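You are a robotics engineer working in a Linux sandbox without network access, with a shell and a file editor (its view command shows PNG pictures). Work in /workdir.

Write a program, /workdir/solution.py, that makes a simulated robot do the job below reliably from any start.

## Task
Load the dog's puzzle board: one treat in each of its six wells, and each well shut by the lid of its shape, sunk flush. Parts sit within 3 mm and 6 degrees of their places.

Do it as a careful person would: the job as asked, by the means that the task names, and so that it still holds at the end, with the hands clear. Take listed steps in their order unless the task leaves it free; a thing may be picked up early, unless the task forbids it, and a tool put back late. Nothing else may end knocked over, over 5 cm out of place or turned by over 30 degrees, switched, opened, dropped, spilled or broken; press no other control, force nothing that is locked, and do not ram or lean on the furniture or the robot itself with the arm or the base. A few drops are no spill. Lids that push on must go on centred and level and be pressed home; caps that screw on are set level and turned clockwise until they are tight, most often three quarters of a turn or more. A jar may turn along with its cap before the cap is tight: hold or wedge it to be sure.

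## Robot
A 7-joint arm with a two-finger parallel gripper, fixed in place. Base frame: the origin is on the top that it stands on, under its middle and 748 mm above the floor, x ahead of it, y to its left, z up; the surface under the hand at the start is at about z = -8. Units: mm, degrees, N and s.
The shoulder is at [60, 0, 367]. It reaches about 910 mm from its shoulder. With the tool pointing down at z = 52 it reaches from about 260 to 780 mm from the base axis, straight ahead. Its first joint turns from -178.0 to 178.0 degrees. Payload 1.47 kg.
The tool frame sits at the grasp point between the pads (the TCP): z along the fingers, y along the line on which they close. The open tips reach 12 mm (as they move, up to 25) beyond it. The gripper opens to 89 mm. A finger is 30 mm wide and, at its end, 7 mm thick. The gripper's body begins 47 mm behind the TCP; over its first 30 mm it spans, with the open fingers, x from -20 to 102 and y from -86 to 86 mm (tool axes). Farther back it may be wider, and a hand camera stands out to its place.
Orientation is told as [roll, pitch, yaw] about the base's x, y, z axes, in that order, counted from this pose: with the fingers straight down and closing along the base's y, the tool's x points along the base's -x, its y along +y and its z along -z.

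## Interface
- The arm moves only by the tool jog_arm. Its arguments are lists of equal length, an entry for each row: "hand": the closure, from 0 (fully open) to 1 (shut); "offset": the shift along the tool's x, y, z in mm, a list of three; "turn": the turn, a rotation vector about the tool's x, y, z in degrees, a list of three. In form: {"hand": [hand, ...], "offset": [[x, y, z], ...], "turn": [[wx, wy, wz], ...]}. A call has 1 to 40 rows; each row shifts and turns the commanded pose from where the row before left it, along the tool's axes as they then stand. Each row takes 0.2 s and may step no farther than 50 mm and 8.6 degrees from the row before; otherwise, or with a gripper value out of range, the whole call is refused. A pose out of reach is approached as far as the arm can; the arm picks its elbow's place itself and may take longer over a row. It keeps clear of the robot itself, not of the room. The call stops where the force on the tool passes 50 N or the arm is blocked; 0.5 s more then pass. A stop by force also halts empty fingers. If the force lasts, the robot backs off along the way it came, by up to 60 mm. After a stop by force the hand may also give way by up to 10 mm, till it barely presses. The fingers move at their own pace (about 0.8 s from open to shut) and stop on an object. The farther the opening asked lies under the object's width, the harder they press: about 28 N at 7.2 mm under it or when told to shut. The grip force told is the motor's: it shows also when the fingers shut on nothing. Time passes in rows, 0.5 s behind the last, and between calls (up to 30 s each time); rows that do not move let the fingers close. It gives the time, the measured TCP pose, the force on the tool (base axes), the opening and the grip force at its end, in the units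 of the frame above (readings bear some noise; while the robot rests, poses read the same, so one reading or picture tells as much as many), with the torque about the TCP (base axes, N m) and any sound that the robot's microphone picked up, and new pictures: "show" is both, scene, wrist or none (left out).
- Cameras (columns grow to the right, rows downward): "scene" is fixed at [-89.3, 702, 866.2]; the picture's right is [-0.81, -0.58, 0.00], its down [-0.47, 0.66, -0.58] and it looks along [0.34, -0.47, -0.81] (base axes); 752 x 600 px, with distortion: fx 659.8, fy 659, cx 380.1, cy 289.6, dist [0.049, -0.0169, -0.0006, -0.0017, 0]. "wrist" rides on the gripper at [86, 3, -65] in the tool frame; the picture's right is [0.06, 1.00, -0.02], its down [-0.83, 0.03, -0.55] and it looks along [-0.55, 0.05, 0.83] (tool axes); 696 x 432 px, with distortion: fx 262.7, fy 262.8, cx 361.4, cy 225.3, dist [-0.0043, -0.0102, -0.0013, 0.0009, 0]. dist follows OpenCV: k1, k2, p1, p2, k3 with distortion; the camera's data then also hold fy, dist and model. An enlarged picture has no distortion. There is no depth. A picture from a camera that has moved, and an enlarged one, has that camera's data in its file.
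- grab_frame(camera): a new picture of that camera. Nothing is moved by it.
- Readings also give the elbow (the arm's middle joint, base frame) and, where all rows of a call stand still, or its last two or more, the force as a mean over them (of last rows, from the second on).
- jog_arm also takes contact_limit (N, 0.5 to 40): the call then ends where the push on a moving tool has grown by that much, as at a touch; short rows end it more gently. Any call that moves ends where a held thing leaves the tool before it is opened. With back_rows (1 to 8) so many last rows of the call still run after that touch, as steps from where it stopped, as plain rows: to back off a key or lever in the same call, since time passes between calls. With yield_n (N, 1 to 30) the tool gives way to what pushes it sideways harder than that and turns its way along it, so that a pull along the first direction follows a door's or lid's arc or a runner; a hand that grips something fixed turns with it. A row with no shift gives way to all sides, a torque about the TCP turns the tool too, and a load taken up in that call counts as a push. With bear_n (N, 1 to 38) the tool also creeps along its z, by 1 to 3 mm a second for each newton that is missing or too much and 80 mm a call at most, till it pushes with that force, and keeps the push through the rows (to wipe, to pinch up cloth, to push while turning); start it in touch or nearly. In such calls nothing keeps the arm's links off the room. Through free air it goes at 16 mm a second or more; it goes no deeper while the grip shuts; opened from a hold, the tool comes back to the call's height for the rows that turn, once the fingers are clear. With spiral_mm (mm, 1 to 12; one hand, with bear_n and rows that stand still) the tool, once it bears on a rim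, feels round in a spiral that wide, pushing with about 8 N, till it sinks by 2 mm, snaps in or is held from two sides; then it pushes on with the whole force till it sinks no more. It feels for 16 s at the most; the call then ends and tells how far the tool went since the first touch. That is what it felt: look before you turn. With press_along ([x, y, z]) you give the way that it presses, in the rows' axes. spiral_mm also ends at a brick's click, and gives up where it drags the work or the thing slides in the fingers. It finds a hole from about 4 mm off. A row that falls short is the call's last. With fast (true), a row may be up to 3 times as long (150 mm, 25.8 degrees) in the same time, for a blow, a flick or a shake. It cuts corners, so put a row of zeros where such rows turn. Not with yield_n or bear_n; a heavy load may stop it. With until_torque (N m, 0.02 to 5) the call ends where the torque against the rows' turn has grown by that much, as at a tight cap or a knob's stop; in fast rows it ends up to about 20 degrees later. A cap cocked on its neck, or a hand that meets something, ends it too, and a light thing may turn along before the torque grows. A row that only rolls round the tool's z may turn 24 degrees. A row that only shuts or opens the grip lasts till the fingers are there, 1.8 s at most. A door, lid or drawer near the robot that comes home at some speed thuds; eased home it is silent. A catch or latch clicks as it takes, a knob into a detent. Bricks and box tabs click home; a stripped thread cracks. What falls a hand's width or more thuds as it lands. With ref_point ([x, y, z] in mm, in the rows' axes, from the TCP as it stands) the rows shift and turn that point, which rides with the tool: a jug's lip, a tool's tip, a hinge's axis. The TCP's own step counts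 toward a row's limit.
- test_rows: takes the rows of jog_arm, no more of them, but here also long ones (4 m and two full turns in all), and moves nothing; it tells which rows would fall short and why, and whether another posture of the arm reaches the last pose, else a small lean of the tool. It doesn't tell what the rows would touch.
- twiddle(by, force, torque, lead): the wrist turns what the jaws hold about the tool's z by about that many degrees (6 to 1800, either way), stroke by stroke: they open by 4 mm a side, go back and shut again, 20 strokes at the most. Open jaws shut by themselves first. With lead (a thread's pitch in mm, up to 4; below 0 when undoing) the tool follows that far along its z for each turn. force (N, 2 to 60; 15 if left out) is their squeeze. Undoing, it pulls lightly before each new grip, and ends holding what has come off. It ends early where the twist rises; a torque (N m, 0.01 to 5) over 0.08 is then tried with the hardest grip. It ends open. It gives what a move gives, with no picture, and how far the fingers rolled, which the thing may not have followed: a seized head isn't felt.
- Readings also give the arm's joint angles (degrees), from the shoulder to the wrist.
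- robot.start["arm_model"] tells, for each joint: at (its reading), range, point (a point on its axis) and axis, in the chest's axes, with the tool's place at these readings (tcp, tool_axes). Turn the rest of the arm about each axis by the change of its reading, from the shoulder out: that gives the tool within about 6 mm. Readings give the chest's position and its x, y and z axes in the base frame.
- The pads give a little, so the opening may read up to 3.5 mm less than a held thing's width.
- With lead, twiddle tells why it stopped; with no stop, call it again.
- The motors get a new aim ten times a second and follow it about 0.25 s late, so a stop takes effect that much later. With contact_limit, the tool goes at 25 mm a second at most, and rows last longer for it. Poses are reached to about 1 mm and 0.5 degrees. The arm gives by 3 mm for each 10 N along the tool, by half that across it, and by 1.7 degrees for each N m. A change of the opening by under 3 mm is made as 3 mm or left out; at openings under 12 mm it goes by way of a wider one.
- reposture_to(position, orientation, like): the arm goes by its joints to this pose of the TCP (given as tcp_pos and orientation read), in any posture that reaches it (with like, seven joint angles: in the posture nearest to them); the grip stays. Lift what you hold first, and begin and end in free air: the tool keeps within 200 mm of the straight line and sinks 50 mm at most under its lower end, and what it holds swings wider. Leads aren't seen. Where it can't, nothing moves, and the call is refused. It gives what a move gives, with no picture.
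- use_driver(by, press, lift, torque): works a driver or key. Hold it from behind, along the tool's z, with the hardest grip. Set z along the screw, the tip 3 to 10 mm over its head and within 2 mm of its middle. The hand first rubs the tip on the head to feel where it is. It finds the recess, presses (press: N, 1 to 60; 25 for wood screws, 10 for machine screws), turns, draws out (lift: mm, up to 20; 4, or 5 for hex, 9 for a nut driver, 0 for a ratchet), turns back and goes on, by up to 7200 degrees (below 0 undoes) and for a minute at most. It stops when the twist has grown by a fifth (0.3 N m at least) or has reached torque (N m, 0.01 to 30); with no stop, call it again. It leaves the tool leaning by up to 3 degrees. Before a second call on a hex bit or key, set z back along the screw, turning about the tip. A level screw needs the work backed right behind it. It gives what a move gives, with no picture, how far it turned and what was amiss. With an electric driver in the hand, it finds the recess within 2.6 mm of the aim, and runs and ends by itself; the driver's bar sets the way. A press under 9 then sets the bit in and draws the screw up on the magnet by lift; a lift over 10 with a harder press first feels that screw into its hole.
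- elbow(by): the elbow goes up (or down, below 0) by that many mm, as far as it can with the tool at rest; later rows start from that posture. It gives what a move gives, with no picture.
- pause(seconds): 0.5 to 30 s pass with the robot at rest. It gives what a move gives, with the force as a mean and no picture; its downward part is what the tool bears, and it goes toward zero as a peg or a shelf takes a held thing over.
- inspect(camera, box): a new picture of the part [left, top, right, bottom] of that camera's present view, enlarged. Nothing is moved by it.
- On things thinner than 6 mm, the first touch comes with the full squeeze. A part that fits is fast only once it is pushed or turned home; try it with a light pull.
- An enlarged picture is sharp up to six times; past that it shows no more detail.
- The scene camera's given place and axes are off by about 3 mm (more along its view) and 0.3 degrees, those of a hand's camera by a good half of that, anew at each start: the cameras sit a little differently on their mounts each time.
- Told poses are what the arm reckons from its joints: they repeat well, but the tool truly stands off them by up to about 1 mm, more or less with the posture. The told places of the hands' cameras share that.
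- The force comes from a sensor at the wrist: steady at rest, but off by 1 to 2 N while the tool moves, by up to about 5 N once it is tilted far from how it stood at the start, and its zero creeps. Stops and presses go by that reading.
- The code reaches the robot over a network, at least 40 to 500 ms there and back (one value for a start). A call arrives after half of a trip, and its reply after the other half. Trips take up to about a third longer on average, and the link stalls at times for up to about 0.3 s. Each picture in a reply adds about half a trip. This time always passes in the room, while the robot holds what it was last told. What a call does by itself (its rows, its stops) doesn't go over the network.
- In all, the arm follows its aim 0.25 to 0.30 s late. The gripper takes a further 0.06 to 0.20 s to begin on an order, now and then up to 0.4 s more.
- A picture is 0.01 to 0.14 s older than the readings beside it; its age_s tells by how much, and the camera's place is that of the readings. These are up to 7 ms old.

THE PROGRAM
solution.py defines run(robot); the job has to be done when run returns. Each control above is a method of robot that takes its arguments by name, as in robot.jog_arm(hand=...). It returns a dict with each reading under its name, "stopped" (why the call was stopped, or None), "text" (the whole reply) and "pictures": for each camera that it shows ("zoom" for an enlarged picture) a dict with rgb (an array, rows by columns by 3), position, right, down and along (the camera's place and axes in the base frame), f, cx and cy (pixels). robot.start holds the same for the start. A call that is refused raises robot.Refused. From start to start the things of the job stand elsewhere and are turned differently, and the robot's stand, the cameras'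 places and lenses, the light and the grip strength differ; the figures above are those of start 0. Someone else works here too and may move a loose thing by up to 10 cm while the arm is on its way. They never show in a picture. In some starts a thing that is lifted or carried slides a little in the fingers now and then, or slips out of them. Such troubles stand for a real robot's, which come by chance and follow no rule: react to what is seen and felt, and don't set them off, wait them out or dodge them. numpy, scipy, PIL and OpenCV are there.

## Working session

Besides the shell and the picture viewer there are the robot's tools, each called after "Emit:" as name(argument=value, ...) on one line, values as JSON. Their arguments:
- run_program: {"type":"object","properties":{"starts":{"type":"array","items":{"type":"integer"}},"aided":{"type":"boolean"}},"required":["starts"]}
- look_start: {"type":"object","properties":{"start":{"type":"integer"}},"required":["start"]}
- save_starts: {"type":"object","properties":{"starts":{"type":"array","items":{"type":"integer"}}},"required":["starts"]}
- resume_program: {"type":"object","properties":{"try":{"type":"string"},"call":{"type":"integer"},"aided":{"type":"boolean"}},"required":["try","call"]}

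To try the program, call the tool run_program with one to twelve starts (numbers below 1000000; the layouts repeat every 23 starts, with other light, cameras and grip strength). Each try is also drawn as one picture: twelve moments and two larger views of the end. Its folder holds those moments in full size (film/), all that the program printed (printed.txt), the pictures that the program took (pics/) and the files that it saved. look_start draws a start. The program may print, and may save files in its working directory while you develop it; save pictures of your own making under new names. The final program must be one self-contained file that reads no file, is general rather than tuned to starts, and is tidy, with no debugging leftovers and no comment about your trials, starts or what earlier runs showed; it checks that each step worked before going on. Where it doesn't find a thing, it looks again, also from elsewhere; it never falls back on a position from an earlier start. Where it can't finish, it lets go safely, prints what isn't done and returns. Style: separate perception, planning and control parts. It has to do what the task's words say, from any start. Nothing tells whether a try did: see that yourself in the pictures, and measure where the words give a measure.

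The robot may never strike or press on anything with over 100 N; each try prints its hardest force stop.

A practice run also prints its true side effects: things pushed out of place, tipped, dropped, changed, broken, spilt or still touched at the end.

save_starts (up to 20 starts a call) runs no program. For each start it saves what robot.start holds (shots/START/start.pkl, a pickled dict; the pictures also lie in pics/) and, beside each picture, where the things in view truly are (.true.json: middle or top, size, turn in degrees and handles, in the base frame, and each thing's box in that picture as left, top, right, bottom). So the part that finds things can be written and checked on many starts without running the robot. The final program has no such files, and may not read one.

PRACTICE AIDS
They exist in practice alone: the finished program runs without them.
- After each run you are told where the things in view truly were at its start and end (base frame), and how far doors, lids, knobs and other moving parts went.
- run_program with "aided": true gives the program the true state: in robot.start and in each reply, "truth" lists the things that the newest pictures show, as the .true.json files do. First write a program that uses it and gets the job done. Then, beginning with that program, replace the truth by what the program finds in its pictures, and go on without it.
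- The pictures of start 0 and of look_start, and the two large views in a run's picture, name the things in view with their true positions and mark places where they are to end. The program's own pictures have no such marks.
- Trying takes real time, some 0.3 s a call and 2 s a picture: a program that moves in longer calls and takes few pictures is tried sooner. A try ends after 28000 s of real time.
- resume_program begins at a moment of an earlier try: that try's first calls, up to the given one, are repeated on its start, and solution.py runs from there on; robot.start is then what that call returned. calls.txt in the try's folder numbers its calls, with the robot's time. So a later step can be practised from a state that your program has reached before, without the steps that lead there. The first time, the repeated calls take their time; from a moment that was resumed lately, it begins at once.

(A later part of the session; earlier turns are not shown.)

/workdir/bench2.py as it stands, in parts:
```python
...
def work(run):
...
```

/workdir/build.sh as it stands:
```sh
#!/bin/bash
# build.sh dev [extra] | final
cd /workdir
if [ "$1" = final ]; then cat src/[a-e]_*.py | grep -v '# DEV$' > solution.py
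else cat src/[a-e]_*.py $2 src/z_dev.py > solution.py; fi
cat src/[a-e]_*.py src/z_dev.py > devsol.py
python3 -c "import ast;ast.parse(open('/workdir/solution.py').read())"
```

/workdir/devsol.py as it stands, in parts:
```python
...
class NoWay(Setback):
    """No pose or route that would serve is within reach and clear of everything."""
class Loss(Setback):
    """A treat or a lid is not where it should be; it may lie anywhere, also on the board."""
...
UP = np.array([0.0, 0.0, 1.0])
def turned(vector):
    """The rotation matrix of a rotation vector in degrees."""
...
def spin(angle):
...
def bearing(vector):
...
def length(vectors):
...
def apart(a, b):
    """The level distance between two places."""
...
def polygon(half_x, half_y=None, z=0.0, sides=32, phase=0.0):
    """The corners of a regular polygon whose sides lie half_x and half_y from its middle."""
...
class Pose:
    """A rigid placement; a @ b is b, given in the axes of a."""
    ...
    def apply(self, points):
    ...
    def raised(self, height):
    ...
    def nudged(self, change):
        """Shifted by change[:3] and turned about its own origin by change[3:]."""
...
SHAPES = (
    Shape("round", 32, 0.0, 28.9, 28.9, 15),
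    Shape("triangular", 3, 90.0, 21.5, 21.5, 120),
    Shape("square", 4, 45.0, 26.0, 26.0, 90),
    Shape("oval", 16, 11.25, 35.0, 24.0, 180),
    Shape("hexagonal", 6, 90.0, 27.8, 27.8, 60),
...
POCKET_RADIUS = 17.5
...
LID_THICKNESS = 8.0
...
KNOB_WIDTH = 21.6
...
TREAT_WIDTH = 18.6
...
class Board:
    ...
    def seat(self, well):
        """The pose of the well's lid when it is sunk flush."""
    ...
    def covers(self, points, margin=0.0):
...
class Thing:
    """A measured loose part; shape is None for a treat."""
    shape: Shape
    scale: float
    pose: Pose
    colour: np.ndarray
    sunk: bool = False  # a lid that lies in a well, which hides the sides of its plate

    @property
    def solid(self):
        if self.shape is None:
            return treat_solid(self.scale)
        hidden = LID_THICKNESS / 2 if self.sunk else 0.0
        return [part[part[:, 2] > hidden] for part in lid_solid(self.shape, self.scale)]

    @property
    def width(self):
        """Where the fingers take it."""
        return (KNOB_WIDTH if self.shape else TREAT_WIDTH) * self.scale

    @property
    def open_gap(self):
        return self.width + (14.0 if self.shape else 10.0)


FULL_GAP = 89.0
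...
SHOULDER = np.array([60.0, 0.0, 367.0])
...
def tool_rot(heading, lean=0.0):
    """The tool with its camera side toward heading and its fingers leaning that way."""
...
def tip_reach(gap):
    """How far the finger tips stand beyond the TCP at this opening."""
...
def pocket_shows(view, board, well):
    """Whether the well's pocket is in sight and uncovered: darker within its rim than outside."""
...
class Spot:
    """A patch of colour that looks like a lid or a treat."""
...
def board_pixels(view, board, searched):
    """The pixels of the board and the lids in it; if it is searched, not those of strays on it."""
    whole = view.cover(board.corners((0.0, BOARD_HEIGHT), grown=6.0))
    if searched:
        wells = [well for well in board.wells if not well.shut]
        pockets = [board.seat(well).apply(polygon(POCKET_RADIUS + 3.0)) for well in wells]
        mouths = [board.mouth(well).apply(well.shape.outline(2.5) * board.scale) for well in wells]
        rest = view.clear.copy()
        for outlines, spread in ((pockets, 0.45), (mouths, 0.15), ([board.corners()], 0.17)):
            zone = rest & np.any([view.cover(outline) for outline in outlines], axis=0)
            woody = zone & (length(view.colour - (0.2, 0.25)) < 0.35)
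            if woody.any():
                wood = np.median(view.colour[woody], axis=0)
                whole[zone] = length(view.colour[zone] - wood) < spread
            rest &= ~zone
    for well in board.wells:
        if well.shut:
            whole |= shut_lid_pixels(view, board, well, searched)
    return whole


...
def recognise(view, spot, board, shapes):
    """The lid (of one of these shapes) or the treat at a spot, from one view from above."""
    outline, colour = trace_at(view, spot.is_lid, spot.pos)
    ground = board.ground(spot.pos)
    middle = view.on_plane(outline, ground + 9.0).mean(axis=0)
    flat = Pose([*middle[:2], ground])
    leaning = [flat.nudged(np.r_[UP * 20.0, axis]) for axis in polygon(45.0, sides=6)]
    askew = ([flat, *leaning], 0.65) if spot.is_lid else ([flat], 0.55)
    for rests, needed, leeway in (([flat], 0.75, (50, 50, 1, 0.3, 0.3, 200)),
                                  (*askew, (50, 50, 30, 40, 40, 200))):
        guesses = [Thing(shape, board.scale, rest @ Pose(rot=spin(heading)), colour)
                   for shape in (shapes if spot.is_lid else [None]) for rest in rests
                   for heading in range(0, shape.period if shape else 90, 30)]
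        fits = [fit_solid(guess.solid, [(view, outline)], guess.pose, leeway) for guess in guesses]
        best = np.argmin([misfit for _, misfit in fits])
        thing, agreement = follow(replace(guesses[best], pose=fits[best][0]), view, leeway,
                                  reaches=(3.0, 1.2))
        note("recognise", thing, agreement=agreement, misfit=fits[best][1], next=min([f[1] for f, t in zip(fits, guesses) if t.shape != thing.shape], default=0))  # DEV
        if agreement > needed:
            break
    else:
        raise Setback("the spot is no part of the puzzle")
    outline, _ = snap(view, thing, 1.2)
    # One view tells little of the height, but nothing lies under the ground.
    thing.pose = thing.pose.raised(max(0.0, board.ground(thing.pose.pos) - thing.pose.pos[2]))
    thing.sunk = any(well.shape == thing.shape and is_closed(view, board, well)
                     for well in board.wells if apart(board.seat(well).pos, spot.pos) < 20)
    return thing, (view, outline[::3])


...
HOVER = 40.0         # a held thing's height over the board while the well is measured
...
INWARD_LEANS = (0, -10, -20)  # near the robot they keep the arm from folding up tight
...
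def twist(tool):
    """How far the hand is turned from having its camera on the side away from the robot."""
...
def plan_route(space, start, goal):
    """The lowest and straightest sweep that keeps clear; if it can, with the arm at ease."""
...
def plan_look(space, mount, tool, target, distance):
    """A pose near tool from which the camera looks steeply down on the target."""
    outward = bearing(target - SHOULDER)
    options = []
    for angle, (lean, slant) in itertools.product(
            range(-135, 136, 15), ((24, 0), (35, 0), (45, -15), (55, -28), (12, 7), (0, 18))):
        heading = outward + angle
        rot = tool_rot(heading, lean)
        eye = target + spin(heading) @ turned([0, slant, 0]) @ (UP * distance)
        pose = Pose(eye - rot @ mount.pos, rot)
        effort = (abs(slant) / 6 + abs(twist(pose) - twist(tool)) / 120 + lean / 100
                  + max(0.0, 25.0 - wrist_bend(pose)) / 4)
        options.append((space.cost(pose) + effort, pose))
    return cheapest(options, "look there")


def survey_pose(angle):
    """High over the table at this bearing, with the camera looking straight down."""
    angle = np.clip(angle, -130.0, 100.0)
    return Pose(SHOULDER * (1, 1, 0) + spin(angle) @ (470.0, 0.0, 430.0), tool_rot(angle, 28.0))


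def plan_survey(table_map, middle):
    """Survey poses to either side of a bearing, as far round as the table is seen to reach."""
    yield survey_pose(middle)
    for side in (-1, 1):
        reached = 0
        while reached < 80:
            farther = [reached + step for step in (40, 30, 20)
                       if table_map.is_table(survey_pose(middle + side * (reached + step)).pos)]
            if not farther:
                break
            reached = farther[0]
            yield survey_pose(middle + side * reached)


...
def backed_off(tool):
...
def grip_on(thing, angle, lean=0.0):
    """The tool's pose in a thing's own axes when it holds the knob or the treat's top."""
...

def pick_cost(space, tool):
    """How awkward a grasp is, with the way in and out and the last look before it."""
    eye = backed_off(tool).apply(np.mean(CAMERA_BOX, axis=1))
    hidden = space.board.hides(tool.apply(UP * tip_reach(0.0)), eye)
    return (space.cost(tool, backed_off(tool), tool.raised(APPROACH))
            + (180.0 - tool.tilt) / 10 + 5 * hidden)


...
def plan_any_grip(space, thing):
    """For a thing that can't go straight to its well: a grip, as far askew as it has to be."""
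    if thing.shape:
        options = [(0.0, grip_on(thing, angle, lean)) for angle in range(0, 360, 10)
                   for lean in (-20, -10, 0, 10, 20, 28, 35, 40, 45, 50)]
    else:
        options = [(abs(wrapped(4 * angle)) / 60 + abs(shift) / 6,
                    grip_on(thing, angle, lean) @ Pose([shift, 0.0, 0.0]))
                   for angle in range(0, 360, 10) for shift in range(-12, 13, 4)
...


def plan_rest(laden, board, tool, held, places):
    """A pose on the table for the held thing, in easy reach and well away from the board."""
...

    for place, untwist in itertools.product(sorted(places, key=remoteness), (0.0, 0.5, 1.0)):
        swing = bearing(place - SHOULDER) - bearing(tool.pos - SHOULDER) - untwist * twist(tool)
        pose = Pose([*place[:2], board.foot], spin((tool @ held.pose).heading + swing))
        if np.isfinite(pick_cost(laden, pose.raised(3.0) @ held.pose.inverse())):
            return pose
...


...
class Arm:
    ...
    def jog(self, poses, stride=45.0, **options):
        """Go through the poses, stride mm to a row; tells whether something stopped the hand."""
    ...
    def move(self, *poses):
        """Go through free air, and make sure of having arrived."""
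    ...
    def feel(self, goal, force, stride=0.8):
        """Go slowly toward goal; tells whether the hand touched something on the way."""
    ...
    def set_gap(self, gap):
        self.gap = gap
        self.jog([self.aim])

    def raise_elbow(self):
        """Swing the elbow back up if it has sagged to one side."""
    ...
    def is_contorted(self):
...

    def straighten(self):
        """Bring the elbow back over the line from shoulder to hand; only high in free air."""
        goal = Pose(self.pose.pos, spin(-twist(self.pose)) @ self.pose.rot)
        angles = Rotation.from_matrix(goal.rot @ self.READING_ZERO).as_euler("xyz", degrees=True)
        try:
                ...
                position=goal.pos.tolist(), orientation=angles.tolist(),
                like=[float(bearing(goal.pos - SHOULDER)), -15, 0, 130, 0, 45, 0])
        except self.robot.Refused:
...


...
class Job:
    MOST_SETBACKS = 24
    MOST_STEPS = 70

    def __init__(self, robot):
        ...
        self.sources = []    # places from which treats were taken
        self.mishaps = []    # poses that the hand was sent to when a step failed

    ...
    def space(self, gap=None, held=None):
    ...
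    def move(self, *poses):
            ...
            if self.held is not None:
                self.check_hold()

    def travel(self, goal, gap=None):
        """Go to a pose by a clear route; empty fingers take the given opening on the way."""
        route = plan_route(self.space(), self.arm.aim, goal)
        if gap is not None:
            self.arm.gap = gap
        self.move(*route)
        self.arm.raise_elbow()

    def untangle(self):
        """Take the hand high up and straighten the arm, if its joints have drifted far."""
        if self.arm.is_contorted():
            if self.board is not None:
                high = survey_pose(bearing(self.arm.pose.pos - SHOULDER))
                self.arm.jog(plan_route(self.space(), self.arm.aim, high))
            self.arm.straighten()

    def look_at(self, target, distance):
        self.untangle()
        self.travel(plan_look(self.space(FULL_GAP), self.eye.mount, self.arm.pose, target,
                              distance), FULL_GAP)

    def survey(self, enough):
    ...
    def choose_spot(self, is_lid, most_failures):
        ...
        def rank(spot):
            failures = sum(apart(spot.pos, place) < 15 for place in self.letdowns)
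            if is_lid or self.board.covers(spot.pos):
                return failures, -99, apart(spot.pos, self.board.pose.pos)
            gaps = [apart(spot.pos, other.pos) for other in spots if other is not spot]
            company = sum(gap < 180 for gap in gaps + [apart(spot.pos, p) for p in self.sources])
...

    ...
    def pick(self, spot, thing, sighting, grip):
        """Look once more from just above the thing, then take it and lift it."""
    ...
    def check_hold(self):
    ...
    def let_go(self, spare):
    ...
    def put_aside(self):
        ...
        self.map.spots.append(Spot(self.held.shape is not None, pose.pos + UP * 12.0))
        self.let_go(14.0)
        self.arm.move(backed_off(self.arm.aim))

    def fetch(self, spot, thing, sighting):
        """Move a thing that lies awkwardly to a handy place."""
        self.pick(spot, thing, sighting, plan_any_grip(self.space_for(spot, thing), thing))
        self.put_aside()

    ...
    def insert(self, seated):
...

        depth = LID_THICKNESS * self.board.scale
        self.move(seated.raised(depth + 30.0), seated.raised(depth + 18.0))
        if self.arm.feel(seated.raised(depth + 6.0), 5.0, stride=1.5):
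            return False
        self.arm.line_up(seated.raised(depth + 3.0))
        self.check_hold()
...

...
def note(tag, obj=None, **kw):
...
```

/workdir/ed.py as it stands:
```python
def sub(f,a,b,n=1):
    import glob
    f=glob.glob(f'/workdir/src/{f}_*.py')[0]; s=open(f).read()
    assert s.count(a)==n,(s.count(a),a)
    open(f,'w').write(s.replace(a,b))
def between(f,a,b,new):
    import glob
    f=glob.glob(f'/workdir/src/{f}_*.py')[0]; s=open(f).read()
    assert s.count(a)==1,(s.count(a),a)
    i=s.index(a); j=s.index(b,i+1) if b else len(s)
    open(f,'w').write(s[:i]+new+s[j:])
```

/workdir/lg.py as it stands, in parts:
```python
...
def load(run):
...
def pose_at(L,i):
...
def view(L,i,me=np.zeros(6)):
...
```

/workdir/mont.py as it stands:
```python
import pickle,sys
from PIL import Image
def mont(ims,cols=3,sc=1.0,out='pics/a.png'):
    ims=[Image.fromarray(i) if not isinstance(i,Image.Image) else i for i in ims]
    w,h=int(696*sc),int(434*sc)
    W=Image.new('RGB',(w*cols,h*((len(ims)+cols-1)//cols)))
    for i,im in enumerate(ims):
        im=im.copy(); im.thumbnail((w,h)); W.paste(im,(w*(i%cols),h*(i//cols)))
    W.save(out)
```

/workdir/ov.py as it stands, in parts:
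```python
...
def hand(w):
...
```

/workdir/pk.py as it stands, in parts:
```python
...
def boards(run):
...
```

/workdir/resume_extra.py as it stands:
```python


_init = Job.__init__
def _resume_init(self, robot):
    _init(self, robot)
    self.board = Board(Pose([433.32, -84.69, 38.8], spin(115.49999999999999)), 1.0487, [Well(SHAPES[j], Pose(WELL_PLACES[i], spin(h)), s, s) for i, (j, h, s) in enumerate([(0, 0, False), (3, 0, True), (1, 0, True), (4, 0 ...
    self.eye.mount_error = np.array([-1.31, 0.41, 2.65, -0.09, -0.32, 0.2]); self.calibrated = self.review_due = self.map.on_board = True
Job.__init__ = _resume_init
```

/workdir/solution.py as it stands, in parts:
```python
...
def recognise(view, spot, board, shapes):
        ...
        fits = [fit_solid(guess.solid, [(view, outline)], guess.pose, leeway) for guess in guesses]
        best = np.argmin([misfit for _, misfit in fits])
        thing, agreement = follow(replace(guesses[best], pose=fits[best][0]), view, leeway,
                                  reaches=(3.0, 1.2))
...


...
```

View /workdir/pics/a.png

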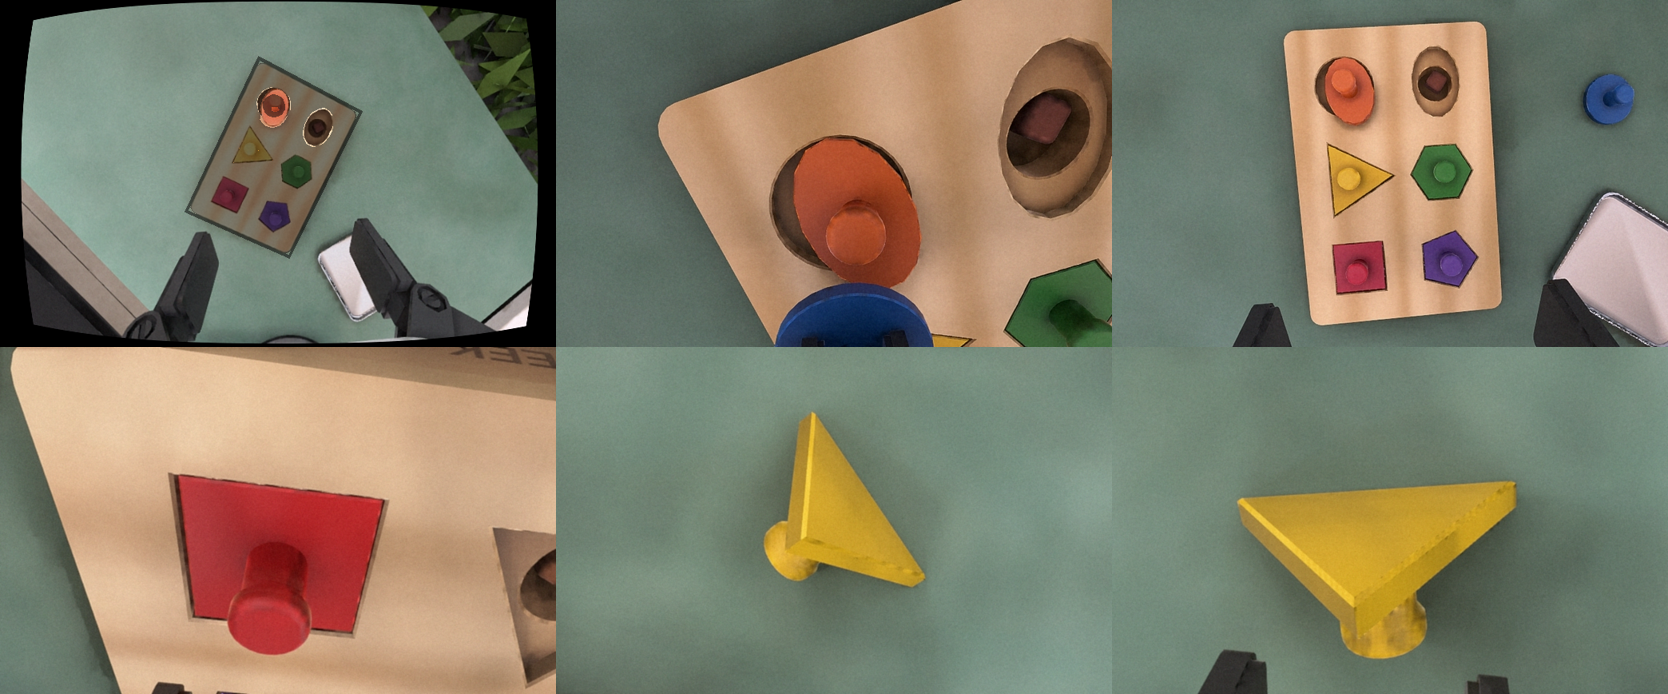

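```bash
cd /workdir && cat > e8.py <<'E'
from ed import *
# toppled lids
sub('a','''which hides the sides of its plate
''','''which hides the sides of its plate
    toppled: bool = False  # a lid that lies on its side, with the plate over the knob
''')
sub('a','''        return (KNOB_WIDTH if self.shape else TREAT_WIDTH) * self.scale
''','''        if self.shape is None:
            return TREAT_WIDTH * self.scale
        return (LID_THICKNESS if self.toppled else KNOB_WIDTH) * self.scale
''')
sub('b','''    leaning = [flat.nudged(np.r_[UP * 20.0, axis]) for axis in polygon(45.0, sides=6)]
''','''    leaning = [flat.nudged(np.r_[UP * 22.0, tilt * spin(angle)[:, 0]])
               for tilt in (50, 120) for angle in range(0, 360, 60)]
''')
sub('b','''    thing.sunk = any(''','''    thing.toppled = spot.is_lid and thing.pose.tilt > 95.0
    thing.sunk = any(''')
sub('c','''def pick_cost(''','''def grip_on_plate(lid, angle, side):
    """The tool's pose in a lid's own axes when it holds the plate by its faces."""
    rot = spin(angle) @ turned([90.0, 0.0, 0.0]) @ tool_rot(side)
    return Pose(UP * lid.width / 2 - rot[:, 2] * (tip_reach(0.0) + KNOB_WIDTH / 2 + 2.5), rot)


def pick_cost(''')
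sub('c','''    if thing.shape:
        options = [(0.0, grip_on(thing''','''    if thing.toppled:
        options = [(0.0, grip_on_plate(thing, angle, side))
                   for angle in range(0, 360, 10) for side in (0, 180)]
    elif thing.shape:
        options = [(0.0, grip_on(thing''')
sub('c','''    options = []
    for angle, lean in itertools.product(range(0, 360, 15), INWARD_LEANS):
        grip = grip_on(lid''','''    if lid.pose.tilt > 50.0:
        raise NoWay("the lid has to be laid flat first")
    options = []
    for angle, lean in itertools.product(range(0, 360, 15), INWARD_LEANS):
        grip = grip_on(lid''')
between('c','    for place, untwist in itertools','        if np.isfinite(pick_cost(laden','''    resting = resting_pose(held, tool @ held.pose)
    for place, untwist in itertools.product(sorted(places, key=remoteness), (0.0, 0.5, 1.0)):
        swing = bearing(place - SHOULDER) - bearing(tool.pos - SHOULDER) - untwist * twist(tool)
        pose = Pose([*place[:2], board.foot], spin(swing)) @ resting
''')
sub('c','''def plan_rest(''','''def resting_pose(held, pose):
    """How a held thing is set down at the origin: flat, or on an edge from which it tips flat."""
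    if not held.toppled:
        return Pose(rot=spin(pose.heading))
    axis = np.cross(pose.rot[:, 2], UP)
    slanted = Pose(rot=turned(axis / length(axis) * (pose.tilt - 45.0)) @ pose.rot)
    return slanted.raised(-slanted.apply(held.solid[0])[:, 2].min())


def plan_rest(''')
sub('d','''        self.gap = gap
        self.jog([self.aim])''','''        self.gap = np.clip(gap, 0.0, FULL_GAP)
        self.jog([self.aim])''')
# a stray lid in a well
sub('b','''        pockets = [board.seat(well).apply(polygon(POCKET_RADIUS + 3.0)) for well in wells]
''','''        pockets = [board.seat(well).apply(polygon(POCKET_RADIUS + 3.0))
                   for well in wells if pocket_shows(view, board, well)]
''')
sub('e','''        self.move(seated.raised(depth + 30.0), seated.raised(depth + 18.0))
        if self.arm.feel(seated.raised(depth + 6.0), 5.0, stride=1.5):
            return False
''','''        self.move(seated.raised(depth + HOVER))
        if self.arm.feel(seated.raised(depth + 6.0), 5.0, stride=1.8):
            raise Loss("the lid met something on its way down")
''')
sub('e','''            if is_lid or self.board.covers(spot.pos):
                return failures, -99, apart(spot.pos, self.board.pose.pos)
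''','''            if is_lid or self.board.covers(spot.pos):
                return failures, -np.inf, apart(spot.pos, self.board.pose.pos)
''')
sub('e','''        self.mishaps = []    #''','''        self.rests = []      # places where things were put aside
        self.mishaps = []    #''')
sub('e','''        self.let_go(14.0)
        self.arm.move(backed_off(self.arm.aim))
''','''        if not self.held.toppled:
            self.rests.append(pose.pos)
        self.let_go(14.0)
        self.arm.move(backed_off(self.arm.aim))
''')
sub('e','''        self.pick(spot, thing, sighting, plan_any_grip(''','''        if any(apart(thing.pose.pos, place) < 5.0 for place in self.rests):
            raise NoWay("the way to the well is blocked")
        self.pick(spot, thing, sighting, plan_any_grip(''')
# winding up
between('e','    def travel(','    def look_at(','''    def travel(self, goal, gap=None):
        """Go to a pose by a clear route; empty fingers take the given opening on the way."""
        route = plan_route(self.space(), self.arm.aim, goal)
        if gap is not None:
            self.arm.gap = gap
        self.move(*route)
        self.arm.raise_elbow()
        if self.arm.is_wound_up():
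            note("wound up", joints=self.arm.joints)  # DEV
            self.untangle()
            self.move(*plan_route(self.space(), self.arm.aim, goal))
            note("unwound", joints=self.arm.joints)  # DEV

    def untangle(self):
        """Take the hand high up and straighten the arm, if its joints have drifted far."""
        if self.arm.is_contorted():
            high = easy_pose(bearing(self.arm.pose.pos - SHOULDER))
            self.arm.jog(plan_route(self.space(), self.arm.aim, high))
            self.arm.straighten(high)

''')
sub('e','''        self.check_hold()
        pose = plan_rest(''','''        self.untangle()
        self.check_hold()
        pose = plan_rest(''')
between('c','def survey_pose(','def plan_survey(','''def pose_toward(angle, radius, height, lean):
    """A pose at this bearing from the robot, as far round as the stand lets the arm go."""
    angle = np.clip(angle, -130.0, 100.0)
    return Pose(SHOULDER * (1, 1, 0) + spin(angle) @ (radius, 0.0, height), tool_rot(angle, lean))


def easy_pose(angle):
    """High in free air, with the upper arm leaning forward as it does at work."""
    return pose_toward(angle, 520.0, 310.0, 0.0)


def survey_pose(angle):
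    """High over the table, with the camera looking straight down."""
    return pose_toward(angle, 470.0, 430.0, 28.0)


''')
between('d','    def straighten(','        angles = Rotation.from_matrix(goal.rot','''    def is_wound_up(self):
        """Whether the shoulder has swung round so far that it may soon meet its stop."""
        return abs(self.joints[0]) > 125 and abs(self.joints[2]) > 80

    def straighten(self, goal):
        """Take a pose high in free air, with the elbow over the line from shoulder to hand."""
''')
sub('d','-15, 0, 130, 0, 45, 0]','25, 0, 80, 0, 75, 0]')
E
python3 e8.py && ./build.sh dev && python3 bench2.py 15_258 15_29 15_34 15_26 22_53 22_49 22_46 | cut -c1-120 | head -30; python3 - <<'E'
import pickle,os,numpy as np
from lg import *
P=[]
for k in os.listdir('shots'):
    d=pickle.load(open(f'shots/{k}/start.pkl','rb')); p,_=pose_at([('s',{},d)],0); P.append([*p.pos,twist(p),180-p.tilt,*d['joint angles']])
P=np.array(P); print(P.min(0).round(),P.max(0).round())
E
```

```text
[  40. -455.  242. -180.    0. -105.  -54. -111.  106.  -46.   50. -157.] [531. 493. 352. 177.   0.  95.  60.  98. 154.  55.  87. 158.]
```

```bash
cd /workdir && python3 - <<'E'
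from ed import *
sub('e','''            self.arm.jog(plan_route(self.space(), self.arm.aim, high))
''','''            if self.arm.pose.pos[2] < high.pos[2] - 80.0:
                self.arm.jog(plan_route(self.space(), self.arm.aim, high))
''')
E
python3 mkresume.py 22_57 206 && ./build.sh dev resume_extra.py
```

```text
(no output)
```

Emit:
resume_program(try="022_start57", call=206, aided=true)

```text
start 57: the program crashed; ended at 384 s after 0 calls; force stops 0; side effects: none; picture: runs/023_start57/film.png
truly, at the start (base frame, mm): dog puzzle board middle [362.0, 123.0, 18.0], turned 144.0 degrees; dog treat middle [315.0, -114.0, 12.0], turned 120.0 degrees; round lid middle [685.0, 366.0, 16.0], turned -120.0 degrees; dog treat middle [247.0, -180.0, 12.0], turned -5.0 degrees; triangular lid middle [722.0, 180.0, 16.0], turned -56.0 degrees; dog treat middle [224.0, -212.0, 12.0], turned 73.0 degrees; square lid middle [763.0, 294.0, 16.0], turned 67.0 degrees; dog treat middle [345.0, -144.0, 12.0], turned 173.0 degrees; oval lid middle [490.0, 245.0, 16.0], turned -119.0 degrees; dog treat middle [299.0, -182.0, 12.0], turned 39.0 degrees; hexagonal lid middle [542.0, 368.0, 16.0], turned 41.0 degrees; dog treat middle [263.0, -240.0, 12.0], turned 46.0 degrees; pentagonal lid middle [510.0, 505.0, 16.0], turned 1.0 degrees
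truly, at the end (base frame, mm): dog puzzle board middle [362.0, 123.0, 18.0], turned 144.0 degrees; dog treat middle [466.0, 107.0, 15.0], turned 166.0 degrees; round lid middle [685.0, 366.0, 16.0], turned -120.0 degrees; dog treat middle [254.0, 138.0, 15.0], turned 75.0 degrees; triangular lid middle [526.0, 242.0, 10.0], turned -149.0 degrees; square lid middle [763.0, 294.0, 16.0], turned 67.0 degrees; dog treat middle [412.0, 30.0, 16.0], turned -122.0 degrees; oval lid middle [431.0, 314.0, 16.0], turned -123.0 degrees; dog treat middle [313.0, 217.0, 15.0], turned 122.0 degrees; hexagonal lid middle [335.0, 85.0, 46.0], turned 25.0 degrees; dog treat middle [389.0, 163.0, 15.0], turned 119.0 degrees; pentagonal lid middle [510.0, 505.0, 16.0], turned 1.0 degrees; treat tray middle [285.0, -180.0, 5.0], turned -132.0 degrees
cpu 0s
Traceback (most recent call last):
  File "solution.py", line 1972, in run
    _run(_Rec(robot))
    ~~~~^^^^^^^^^^^^^
  File "solution.py", line 1910, in run
    Job(robot).work()
    ~~~^^^^^^^
  File "solution.py", line 1915, in _resume_init
    _init(self, robot)
    ~~~~~^^^^^^^^^^^^^
  File "solution.py", line 1481, in __init__
    self.eye = Eye(robot, self.arm)
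               ~~~^^^^^^^^^^^^^^^^^
  File "solution.py", line 1447, in __init__
    self.lens = robot.start["pictures"]["wrist"]
                ~~~~~~~~~~~~~~~~~~~~~~~^^^^^^^^^
KeyError: 'wrist'
```

```bash
cd /workdir && python3 brief.py 23 | cut -c1-170 | head -30
```

```text
== runs/023_start57/notes.txt
```

```bash
cd /workdir && sed -i 's/^    _init(self, robot)/    robot.start["pictures"] = dict(robot.grab_frame(camera="wrist")["pictures"]); robot.start["pictures"]["wrist"] = dict(robot.start["pictures"]["wrist"]); _init(self, robot)/' mkresume.py && python3 mkresume.py 22_57 206 && ./build.sh dev resume_extra.py
```

```text
(no output)
```

Emit:
resume_program(try="022_start57", call=206, aided=true)

```text
start 57: the program ran to its end; ended at 643 s after 141 calls; force stops 0; side effects: none; picture: runs/024_start57/film.png
truly, at the start (base frame, mm): dog puzzle board middle [362.0, 123.0, 18.0], turned 144.0 degrees; dog treat middle [315.0, -114.0, 12.0], turned 120.0 degrees; round lid middle [685.0, 366.0, 16.0], turned -120.0 degrees; dog treat middle [247.0, -180.0, 12.0], turned -5.0 degrees; triangular lid middle [722.0, 180.0, 16.0], turned -56.0 degrees; dog treat middle [224.0, -212.0, 12.0], turned 73.0 degrees; square lid middle [763.0, 294.0, 16.0], turned 67.0 degrees; dog treat middle [345.0, -144.0, 12.0], turned 173.0 degrees; oval lid middle [490.0, 245.0, 16.0], turned -119.0 degrees; dog treat middle [299.0, -182.0, 12.0], turned 39.0 degrees; hexagonal lid middle [542.0, 368.0, 16.0], turned 41.0 degrees; dog treat middle [263.0, -240.0, 12.0], turned 46.0 degrees; pentagonal lid middle [510.0, 505.0, 16.0], turned 1.0 degrees
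truly, at the end (base frame, mm): dog puzzle board middle [362.0, 123.0, 18.0], turned 144.0 degrees; round lid middle [467.0, 107.0, 46.0], turned 117.0 degrees; triangular lid middle [383.0, 153.0, 46.0], turned 145.0 degrees; square lid middle [313.0, 218.0, 46.0], turned -36.0 degrees; oval lid middle [412.0, 29.0, 46.0], turned 145.0 degrees; hexagonal lid middle [335.0, 85.0, 46.0], turned 25.0 degrees; pentagonal lid middle [254.0, 141.0, 46.0], turned 73.0 degrees; treat tray middle [285.0, -180.0, 5.0], turned -132.0 degrees
Setback: the thing is out of sight.
Done: each of the six wells holds a treat and is shut by its lid.
cpu 20s
```

```bash
cd /workdir && python3 brief.py 24 | cut -c1-170 | head -30; python3 mkresume.py 22_53 323 && ./build.sh dev resume_extra.py
```

```text
== runs/024_start57/notes.txt
[32 t=433] recognise triangular [534.81 244.17 -30.86] h=55.7 tilt=0.0 ERR [ 8.01 -8.51 -24.14] -35.3 truetilt 114 agreement=0.42 misfit=1.42 next=2.29
Setback: the thing is out of sight.
[75 t=520] lowered err=[-0.57 -0.23 1.28] force=8.00 lean=10.29
[95 t=560] lowered err=[0.02 0.58 1.71] force=8.00 lean=20.01
[96 t=561] lowered err=[0.22 0.18 0.51] force=10.00 lean=20.01
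[103 t=570] recognise triangular [533.5 243.35 -22.5 ] h=55.7 tilt=0.0 ERR [ 6.7 -9.33 -15.77] -35.3 truetilt 114 agreement=0.44 misfit=1.52 next=0
[105 t=578] pin triangular [537.21 253.63 23.9 ] h=-148.0 tilt=113.6 ERR [ 1.22 -1.06 2.35] 1.0 truetilt 114 agreement=0.65
[132 t=633] lowered err=[-0.31 0.04 1.63] force=8.00 lean=0.98
[133 t=634] lowered err=[-0.61 0.14 0.43] force=10.00 lean=0.98
```

Emit:
resume_program(try="022_start53", call=323, aided=true)

```text
start 53: the program ran to its end; ended at 1460 s after 446 calls; force stops 0; side effects: none; picture: runs/025_start53/film.png
truly, at the start (base frame, mm): dog puzzle board middle [501.0, 44.0, 18.0], turned 156.0 degrees; dog treat middle [306.0, -87.0, 12.0], turned -125.0 degrees; round lid middle [882.0, 123.0, 16.0], turned -112.0 degrees; dog treat middle [242.0, -144.0, 12.0], turned 99.0 degrees; triangular lid middle [551.0, 281.0, 16.0], turned -156.0 degrees; dog treat middle [194.0, -174.0, 12.0], turned -79.0 degrees; square lid middle [734.0, -10.0, 16.0], turned 164.0 degrees; dog treat middle [328.0, -167.0, 12.0], turned -166.0 degrees; oval lid middle [796.0, 270.0, 16.0], turned -2.0 degrees; dog treat middle [285.0, -164.0, 12.0], turned 53.0 degrees; hexagonal lid middle [653.0, 155.0, 16.0], turned 169.0 degrees; dog treat middle [241.0, -204.0, 12.0], turned 107.0 degrees; pentagonal lid middle [688.0, 260.0, 16.0], turned -160.0 degrees; treat tray middle [259.0, -154.0, 5.0], turned -149.0 degrees
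truly, at the end (base frame, mm): dog puzzle board middle [501.0, 44.0, 18.0], turned 156.0 degrees; round lid middle [882.0, 123.0, 16.0], turned -112.0 degrees; dog treat middle [436.0, 127.0, 14.0], turned 151.0 degrees; triangular lid middle [516.0, 77.0, 45.0], turned 156.0 degrees; square lid middle [696.0, 0.0, 16.0], turned 175.0 degrees; dog treat middle [571.0, -42.0, 14.0], turned -60.0 degrees; oval lid middle [602.0, 48.0, 50.0], turned -8.0 degrees; dog treat middle [506.0, -290.0, 8.0], turned 50.0 degrees; hexagonal lid middle [482.0, 1.0, 45.0], turned 156.0 degrees; pentagonal lid middle [398.0, 37.0, 45.0], turned -132.0 degrees; treat tray middle [259.0, -154.0, 5.0], turned -149.0 degrees
Setback: the hand finds no way to bring the treat to its well.
Setback: the hand finds no way to bring the treat to its well.
Setback: the hand finds no way to bring the treat to its well.
Setback: the hand finds no way to bring the treat to its well.
Setback: the hand finds no way to bring the treat to its well.
Setback: the hand finds no way to bring the treat to its well.
Setback: the hand finds no way to bring the treat to its well.
Setback: the hand finds no way to bring the treat to its well.
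Setback: the hand finds no way to bring the treat to its well.
Setback: the hand finds no way to bring the treat to its well.
Setback: the hand finds no way to bring the treat to its well.
Setback: the hand finds no way to bring the treat to its well.
Setback: the hand finds no way to bring the treat to its well.
Setback: the hand finds no way to bring the treat to its well.
Setback: the hand finds no way to bring the treat to its well.
Setback: the hand finds no way to bring the treat to its well.
Setback: the hand finds no way to bring the treat to its well.
Setback: the hand finds no way to bring the treat to its well.
Setback: the hand finds no way to bring the treat to its well.
Setback: the hand finds no way to bring the treat to its well.
Setback: the hand finds no way to bring the treat to its well.
Setback: the hand finds no way to bring the treat to its well.
Setback: the hand finds no way to bring the treat to its well.
Not done: the round well lacks its treat and its lid.
Not done: the oval well lacks its lid.
Not done: the square well lacks its lid.
Not done: the last look over the board.
cpu 60s
```

```bash
cd /workdir && python3 brief.py 25 | cut -c1-170 | head -20
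```

```text
== runs/025_start53/notes.txt
Setback: the hand finds no way to bring the treat to its well.
Setback: the hand finds no way to bring the treat to its well.
Setback: the hand finds no way to bring the treat to its well.
[65 t=710] wound up joints=[131.3, -28.0, -171.6, 126.0, -8.9, 26.6, 9.0]
[68 t=719] unwound joints=[-37.0, 27.7, -2.5, 126.3, 2.2, 25.9, 1.3]
Setback: the hand finds no way to bring the treat to its well.
Setback: the hand finds no way to bring the treat to its well.
Setback: the hand finds no way to bring the treat to its well.
Setback: the hand finds no way to bring the treat to its well.
[146 t=866] wound up joints=[137.6, -27.3, -173.7, 127.2, -6.7, 26.0, 8.8]
[149 t=875] unwound joints=[-33.7, 27.0, -1.7, 127.4, 1.4, 26.0, 2.9]
Setback: the hand finds no way to bring the treat to its well.
Setback: the hand finds no way to bring the treat to its well.
Setback: the hand finds no way to bring the treat to its well.
Setback: the hand finds no way to bring the treat to its well.
Setback: the hand finds no way to bring the treat to its well.
Setback: the hand finds no way to bring the treat to its well.
Setback: the hand finds no way to bring the treat to its well.
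Setback: the hand finds no way to bring the treat to its well.
```

```bash
cd /workdir && grep -m3 'recog' runs/025_start53/notes.txt | cut -c1-120; cat > v8.py <<'E'
from pk import *
import traceback
L=load('24_57'); B,me=boards('22_57')[-1][3:]
v=view(L,32,me)
try: recognise(v,Spot(True,np.array([530.,246,12])),B,SHAPES)
except Setback: print(traceback.format_exc()[-700:])
E
python3 v8.py
```

```text
[8 t=599] recognise dog treat [388.5   -6.46  39.11] h=86.4 tilt=0.0 agreement=0.96 misfit=0.09 next=0
[26 t=634] recognise dog treat [ 414.62 -214.52    2.1 ] h=55.7 tilt=0.0 ERR [-0.38 -0.52  2.21] -0.3 truetilt 0 agreeme
[45 t=670] recognise dog treat [ 490.73 -246.63    2.26] h=-32.8 tilt=0.1 ERR [-0.28 -0.63  2.36] 0.2 truetilt 0 agreeme
[0 t=0] recognise triangular [534.78 244.18 -30.69] h=55.7 tilt=0.0 agreement=0.44 misfit=1.42 next=2.29
([530.,246,12])),B,SHAPES)
         ~~~~~~~~~^^^^^^^^^^^^^^^^^^^^^^^^^^^^^^^^^^^^^^^^^^^^^^^
  File "/workdir/devsol.py", line 851, in recognise
    thing, agreement = follow(replace(guesses[best], pose=fits[best][0]), view, leeway,
                       ~~~~~~^^^^^^^^^^^^^^^^^^^^^^^^^^^^^^^^^^^^^^^^^^^^^^^^^^^^^^^^^^
                              reaches=(3.0, 1.2))
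                              ^^^^^^^^^^^^^^^^^^^
  File "/workdir/devsol.py", line 827, in follow
    outline, sought = snap(view, thing, reach)
                      ~~~~^^^^^^^^^^^^^^^^^^^^
  File "/workdir/devsol.py", line 799, in snap
    raise Setback("the thing is out of sight")
devsol.Setback: the thing is out of sight
```

```bash
cd /workdir && python3 - <<'E'
from ed import *
sub('b','''        best = np.argmin([misfit for _, misfit in fits])
''','''        best = np.argmin([misfit + abs(pose.pos[2] - guess.pose.pos[2]) / 150
                          for (pose, misfit), guess in zip(fits, guesses)])
''')
E
./build.sh dev drop_extra.py && python3 v8.py; sed -i 's/MOST_SETBACKS = 24/MOST_SETBACKS = 16/' solution.py
```

```text
[0 t=0] recognise triangular [534.78 244.18 -30.69] h=55.7 tilt=0.0 agreement=0.44 misfit=1.42 next=2.29
[0 t=0] recognise triangular [536.53 254.87  25.17] h=139.7 tilt=114.9 agreement=0.97 misfit=0.13 next=0.00
```

Emit:
run_program(starts=[53,47,48,50,54,56], aided=true)

```text
start 53: the program ran to its end; ended at 1031 s after 559 calls; force stops 0; side effects: none; picture: runs/026_start53/film.png
truly, at the start (base frame, mm): dog puzzle board middle [501.0, 44.0, 18.0], turned 156.0 degrees; dog treat middle [306.0, -87.0, 12.0], turned -125.0 degrees; round lid middle [882.0, 123.0, 16.0], turned -112.0 degrees; dog treat middle [242.0, -144.0, 12.0], turned 99.0 degrees; triangular lid middle [551.0, 281.0, 16.0], turned -156.0 degrees; dog treat middle [194.0, -174.0, 12.0], turned -79.0 degrees; square lid middle [734.0, -10.0, 16.0], turned 164.0 degrees; dog treat middle [328.0, -167.0, 12.0], turned -166.0 degrees; oval lid middle [796.0, 270.0, 16.0], turned -2.0 degrees; dog treat middle [285.0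, -164.0, 12.0], turned 53.0 degrees; hexagonal lid middle [653.0, 155.0, 16.0], turned 169.0 degrees; dog treat middle [241.0, -204.0, 12.0], turned 107.0 degrees; pentagonal lid middle [688.0, 260.0, 16.0], turned -160.0 degrees; treat tray middle [259.0, -154.0, 5.0], turned -149.0 degrees
truly, at the end (base frame, mm): dog puzzle board middle [501.0, 44.0, 18.0], turned 156.0 degrees; round lid middle [606.0, 48.0, 45.0], turned -104.0 degrees; triangular lid middle [518.0, 206.0, 24.0], turned 176.0 degrees; square lid middle [435.0, 125.0, 45.0], turned 156.0 degrees; dog treat middle [395.0, 40.0, 14.0], turned -118.0 degrees; oval lid middle [568.0, -37.0, 45.0], turned -24.0 degrees; hexagonal lid middle [481.0, 1.0, 45.0], turned 156.0 degrees; dog treat middle [520.0, 86.0, 14.0], turned 135.0 degrees; pentagonal lid middle [637.0, 158.0, 14.0], turned -2.0 degrees
Setback: the fingers are empty.
Setback: the fingers are empty.
Setback: the fingers are empty.
Setback: the fingers are empty.
Setback: the place is out of the camera's view.
Setback: the fingers are empty.
Setback: the place is out of the camera's view.
Setback: the fingers are empty.
Setback: the fingers are empty.
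Setback: the place is out of the camera's view.
Setback: the place is out of the camera's view.
Setback: the place is out of the camera's view.
Setback: the place is out of the camera's view.
Setback: the place is out of the camera's view.
Setback: the place is out of the camera's view.
Setback: the place is out of the camera's view.
Setback: the place is out of the camera's view.
Not done: the triangular well lacks its lid.
Not done: the pentagonal well lacks its lid.
Not done: the last look over the board.
cpu 121s

start 47: the program ran to its end; ended at 818 s after 412 calls; force stops 1, the hardest at 50 N; side effects: none; picture: runs/026_start47/film.png
truly, at the start (base frame, mm): dog puzzle board middle [371.0, -93.0, 15.0], turned 135.0 degrees; dog treat middle [147.0, -305.0, 7.0], turned -134.0 degrees; round lid middle [633.0, -90.0, 13.0], turned -63.0 degrees; dog treat middle [156.0, -345.0, 7.0], turned 73.0 degrees; triangular lid middle [536.0, 170.0, 13.0], turned -35.0 degrees; dog treat middle [94.0, -408.0, 7.0], turned -162.0 degrees; square lid middle [539.0, 13.0, 13.0], turned 48.0 degrees; dog treat middle [220.0, -354.0, 7.0], turned -145.0 degrees; oval lid middle [611.0, 58.0, 13.0], turned 63.0 degrees; dog treat middle [188.0, -368.0, 7.0], turned 135.0 degrees; hexagonal lid middle [848.0, 37.0, 13.0], turned -78.0 degrees; dog treat middle [141.0, -400.0, 7.0], turned 138.0 degrees; pentagonal lid middle [717.0, -223.0, 13.0], turned 135.0 degrees
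truly, at the end (base frame, mm): dog puzzle board middle [371.0, -93.0, 15.0], turned 135.0 degrees; round lid middle [480.0, -130.0, 45.0], turned -152.0 degrees; triangular lid middle [419.0, -60.0, 45.0], turned -106.0 degrees; square lid middle [336.0, 15.0, 45.0], turned 44.0 degrees; oval lid middle [407.0, -202.0, 45.0], turned -45.0 degrees; hexagonal lid middle [336.0, -130.0, 45.0], turned -105.0 degrees; pentagonal lid middle [265.0, -59.0, 45.0], turned -153.0 degrees; treat tray middle [156.0, -368.0, 0.0], turned -129.0 degrees
Setback: the fingers are empty.
Setback: the fingers are empty.
Setback: the fingers are empty.
Setback: the fingers are empty.
Setback: the fingers are empty.
Setback: the fingers are empty.
Setback: the fingers are empty.
Setback: the place is out of the camera's view.
Setback: the place is out of the camera's view.
Done: each of the six wells holds a treat and is shut by its lid.
cpu 51s

start 48: the program ran to its end; ended at 939 s after 490 calls; force stops 0; side effects: none; picture: runs/026_start48/film.png
truly, at the start (base frame, mm): dog puzzle board middle [409.0, 26.0, 14.0], turned 47.0 degrees; dog treat middle [317.0, 358.0, 8.0], turned 163.0 degrees; round lid middle [801.0, -199.0, 12.0], turned 157.0 degrees; dog treat middle [227.0, 344.0, 8.0], turned 154.0 degrees; triangular lid middle [737.0, 195.0, 12.0], turned -169.0 degrees; dog treat middle [182.0, 314.0, 8.0], turned -108.0 degrees; square lid middle [703.0, -33.0, 12.0], turned -129.0 degrees; dog treat middle [337.0, 300.0, 8.0], turned 134.0 degrees; oval lid middle [514.0, -173.0, 12.0], turned 143.0 degrees; dog treat middle [235.0, 289.0, 8.0], turned -121.0 degrees; hexagonal lid middle [582.0, -123.0, 12.0], turned -155.0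 degrees; dog treat middle [198.0, 274.0, 8.0], turned 96.0 degrees; pentagonal lid middle [692.0, -147.0, 12.0], turned 125.0 degrees
truly, at the end (base frame, mm): dog puzzle board middle [409.0, 26.0, 14.0], turned 47.0 degrees; round lid middle [380.0, -79.0, 43.0], turned -26.0 degrees; dog treat middle [305.0, -9.0, 11.0], turned 136.0 degrees; triangular lid middle [443.0, -17.0, 43.0], turned 168.0 degrees; square lid middle [512.0, 65.0, 43.0], turned -133.0 degrees; oval lid middle [456.0, -209.0, 12.0], turned -144.0 degrees; dog treat middle [439.0, 133.0, 11.0], turned -150.0 degrees; hexagonal lid middle [374.0, 59.0, 43.0], turned 167.0 degrees; pentagonal lid middle [685.0, 67.0, 10.0], turned 35.0 degrees; clothespin middle [-295.0, 693.0, 4.0], turned 155.0 degrees; clothespin middle [-282.0, 768.0, 4.0], turned 138.0 degrees; clothespin middle [-356.0, 643.0, 4.0], turned 131.0 degrees; clothespin middle [-379.0, 569.0, 4.0], turned 161.0 degrees
Setback: the fingers are empty.
Setback: the fingers are empty.
Setback: the fingers are empty.
Setback: the fingers are empty.
Setback: the fingers are empty.
Setback: the thing no longer lies as it was seen.
Setback: the fingers are empty.
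Setback: the fingers are empty.
Setback: the place is out of the camera's view.
Setback: the place is out of the camera's view.
Setback: OpenCV(4.12.0) /io/opencv/modules/imgproc/src/imgwarp.cpp:1703: error: (-215:Assertion failed) !_map1.empty() in function 'remap'
.
Setback: the place is out of the camera's view.
Setback: the place is out of the camera's view.
Setback: OpenCV(4.12.0) /io/opencv/modules/imgproc/src/imgwarp.cpp:1703: error: (-215:Assertion failed) !_map1.empty() in function 'remap'
.
Setback: the thing is out of sight.
Setback: the thing is out of sight.
Setback: OpenCV(4.12.0) /io/opencv/modules/imgproc/src/imgwarp.cpp:1703: error: (-215:Assertion failed) !_map1.empty() in function 'remap'
.
Not done: the oval well lacks its lid.
Not done: the pentagonal well lacks its lid.
Not done: the last look over the board.
cpu 95s

start 50: the program ran to its end; ended at 1499 s after 704 calls; force stops 0; side effects: none; picture: runs/026_start50/film.png
truly, at the start (base frame, mm): dog puzzle board middle [476.0, -3.0, 10.0], turned 101.0 degrees; dog treat middle [266.0, -148.0, 4.0], turned 172.0 degrees; round lid middle [735.0, 179.0, 8.0], turned -96.0 degrees; dog treat middle [233.0, -166.0, 4.0], turned -63.0 degrees; triangular lid middle [395.0, 343.0, 8.0], turned 59.0 degrees; dog treat middle [199.0, -220.0, 4.0], turned 68.0 degrees; square lid middle [565.0, 252.0, 8.0], turned 23.0 degrees; dog treat middle [294.0, -212.0, 4.0], turned -114.0 degrees; oval lid middle [771.0, 318.0, 8.0], turned -117.0 degrees; dog treat middle [273.0, -249.0, 4.0], turned 39.0 degrees; hexagonal lid middle [606.0, 338.0, 8.0], turned 142.0 degrees; dog treat middle [225.0, -246.0, 4.0], turned 127.0 degrees; pentagonal lid middle [659.0,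 211.0, 8.0], turned -158.0 degrees; treat tray middle [258.0, -205.0, -2.0], turned -150.0 degrees
truly, at the end (base frame, mm): dog puzzle board middle [476.0, -3.0, 10.0], turned 101.0 degrees; round lid middle [538.0, -82.0, 36.0], turned -117.0 degrees; triangular lid middle [524.0, 14.0, 36.0], turned -19.0 degrees; square lid middle [504.0, 93.0, 36.0], turned 11.0 degrees; oval lid middle [451.0, -99.0, 36.0], turned -78.0 degrees; dog treat middle [416.0, 77.0, 7.0], turned 106.0 degrees; hexagonal lid middle [433.0, -11.0, 36.0], turned 101.0 degrees; pentagonal lid middle [594.0, 173.0, 9.0], turned -55.0 degrees
Setback: the fingers are empty.
Setback: the fingers are empty.
Setback: the fingers are empty.
Setback: the fingers are empty.
Setback: the place is out of the camera's view.
Setback: the fingers are empty.
Setback: the place is out of the camera's view.
Setback: the place is out of the camera's view.
Setback: the place is out of the camera's view.
Setback: the place is out of the camera's view.
Setback: the place is out of the camera's view.
Setback: the place is out of the camera's view.
Setback: the place is out of the camera's view.
Setback: the place is out of the camera's view.
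Setback: the place is out of the camera's view.
Setback: the place is out of the camera's view.
Setback: the place is out of the camera's view.
Not done: the pentagonal well lacks its lid.
Not done: the last look over the board.
cpu 117s

start 54: the program ran to its end; ended at 1380 s after 626 calls; force stops 0; side effects: none; picture: runs/026_start54/film.png
truly, at the start (base frame, mm): dog puzzle board middle [155.0, 348.0, 18.0], turned -54.0 degrees; dog treat middle [318.0, 170.0, 11.0], turned 101.0 degrees; round lid middle [-118.0, 581.0, 16.0], turned 106.0 degrees; dog treat middle [357.0, 96.0, 11.0], turned 119.0 degrees; triangular lid middle [279.0, 731.0, 16.0], turned -17.0 degrees; dog treat middle [395.0, 60.0, 11.0], turned -4.0 degrees; square lid middle [43.0, 546.0, 16.0], turned 3.0 degrees; dog treat middle [385.0, 164.0, 11.0], turned 133.0 degrees; oval lid middle [-110.0, 464.0, 16.0], turned 66.0 degrees; dog treat middle [425.0, 116.0, 11.0], turned 81.0 degrees; hexagonal lid middle [-140.0, 284.0, 16.0], turned 64.0 degrees; dog treat middle [430.0, 71.0, 11.0], turned 78.0 degrees; pentagonal lid middle [107.0, 648.0, 16.0], turned -119.0 degrees; treat tray middle [387.0, 121.0, 4.0], turned -70.0 degrees
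truly, at the end (base frame, mm): dog puzzle board middle [155.0, 348.0, 18.0], turned -54.0 degrees; round lid middle [54.0, 399.0, 47.0], turned 113.0 degrees; dog treat middle [199.0, 376.0, 15.0], turned -142.0 degrees; triangular lid middle [115.0, 307.0, 47.0], turned -174.0 degrees; square lid middle [174.0, 236.0, 47.0], turned -53.0 degrees; oval lid middle [135.0, 460.0, 47.0], turned 126.0 degrees; hexagonal lid middle [-216.0, 474.0, 16.0], turned 60.0 degrees; pentagonal lid middle [255.0, 294.0, 47.0], turned 163.0 degrees
Setback: the fingers are empty.
Setback: the fingers are empty.
Setback: the fingers are empty.
Setback: the thing no longer lies as it was seen.
Setback: the fingers are empty.
Setback: the fingers are empty.
Setback: the fingers are empty.
Setback: the fingers are empty.
Setback: the way to the well is blocked.
Setback: the way to the well is blocked.
Setback: the way to the well is blocked.
Setback: the way to the well is blocked.
Setback: the way to the well is blocked.
Setback: the way to the well is blocked.
Setback: the way to the well is blocked.
Setback: the way to the well is blocked.
Setback: the way to the well is blocked.
Not done: the hexagonal well lacks its lid.
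Not done: the last look over the board.
cpu 94s

start 56: the program ran to its end; ended at 941 s after 445 calls; force stops 0; side effects: none; picture: runs/026_start56/film.png
truly, at the start (base frame, mm): dog puzzle board middle [305.0, -216.0, 18.0], turned -157.0 degrees; dog treat middle [381.0, 68.0, 11.0], turned 141.0 degrees; round lid middle [562.0, -297.0, 16.0], turned 30.0 degrees; dog treat middle [356.0, 137.0, 11.0], turned 58.0 degrees; triangular lid middle [359.0, -661.0, 16.0], turned -161.0 degrees; dog treat middle [353.0, 191.0, 11.0], turned 61.0 degrees; square lid middle [417.0, -467.0, 16.0], turned -112.0 degrees; dog treat middle [291.0, 73.0, 11.0], turned -70.0 degrees; oval lid middle [224.0, -461.0, 16.0], turned 52.0 degrees; dog treat middle [308.0, 121.0, 11.0], turned -11.0 degrees; hexagonal lid middle [638.0, -527.0, 16.0], turned 151.0 degrees; dog treat middle [294.0, 184.0, 11.0], turned 100.0 degrees; pentagonal lid middle [261.0, -561.0, 16.0], turned -157.0 degrees
truly, at the end (base frame, mm): dog puzzle board middle [305.0, -216.0, 18.0], turned -157.0 degrees; round lid middle [379.0, -131.0, 48.0], turned -28.0 degrees; triangular lid middle [292.0, -160.0, 48.0], turned -38.0 degrees; square lid middle [193.0, -207.0, 48.0], turned -157.0 degrees; oval lid middle [418.0, -223.0, 48.0], turned 22.0 degrees; hexagonal lid middle [325.0, -262.0, 48.0], turned 142.0 degrees; pentagonal lid middle [233.0, -303.0, 48.0], turned -157.0 degrees; treat tray middle [336.0, 122.0, 4.0], turned 93.0 degrees
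Setback: the fingers are empty.
Setback: the fingers are empty.
Setback: the fingers are empty.
Setback: the arm did not get where it was sent.
Setback: the fingers are empty.
Setback: the fingers are empty.
Setback: the fingers are empty.
Setback: the fingers are empty.
Done: each of the six wells holds a treat and is shut by its lid.
cpu 89s
```

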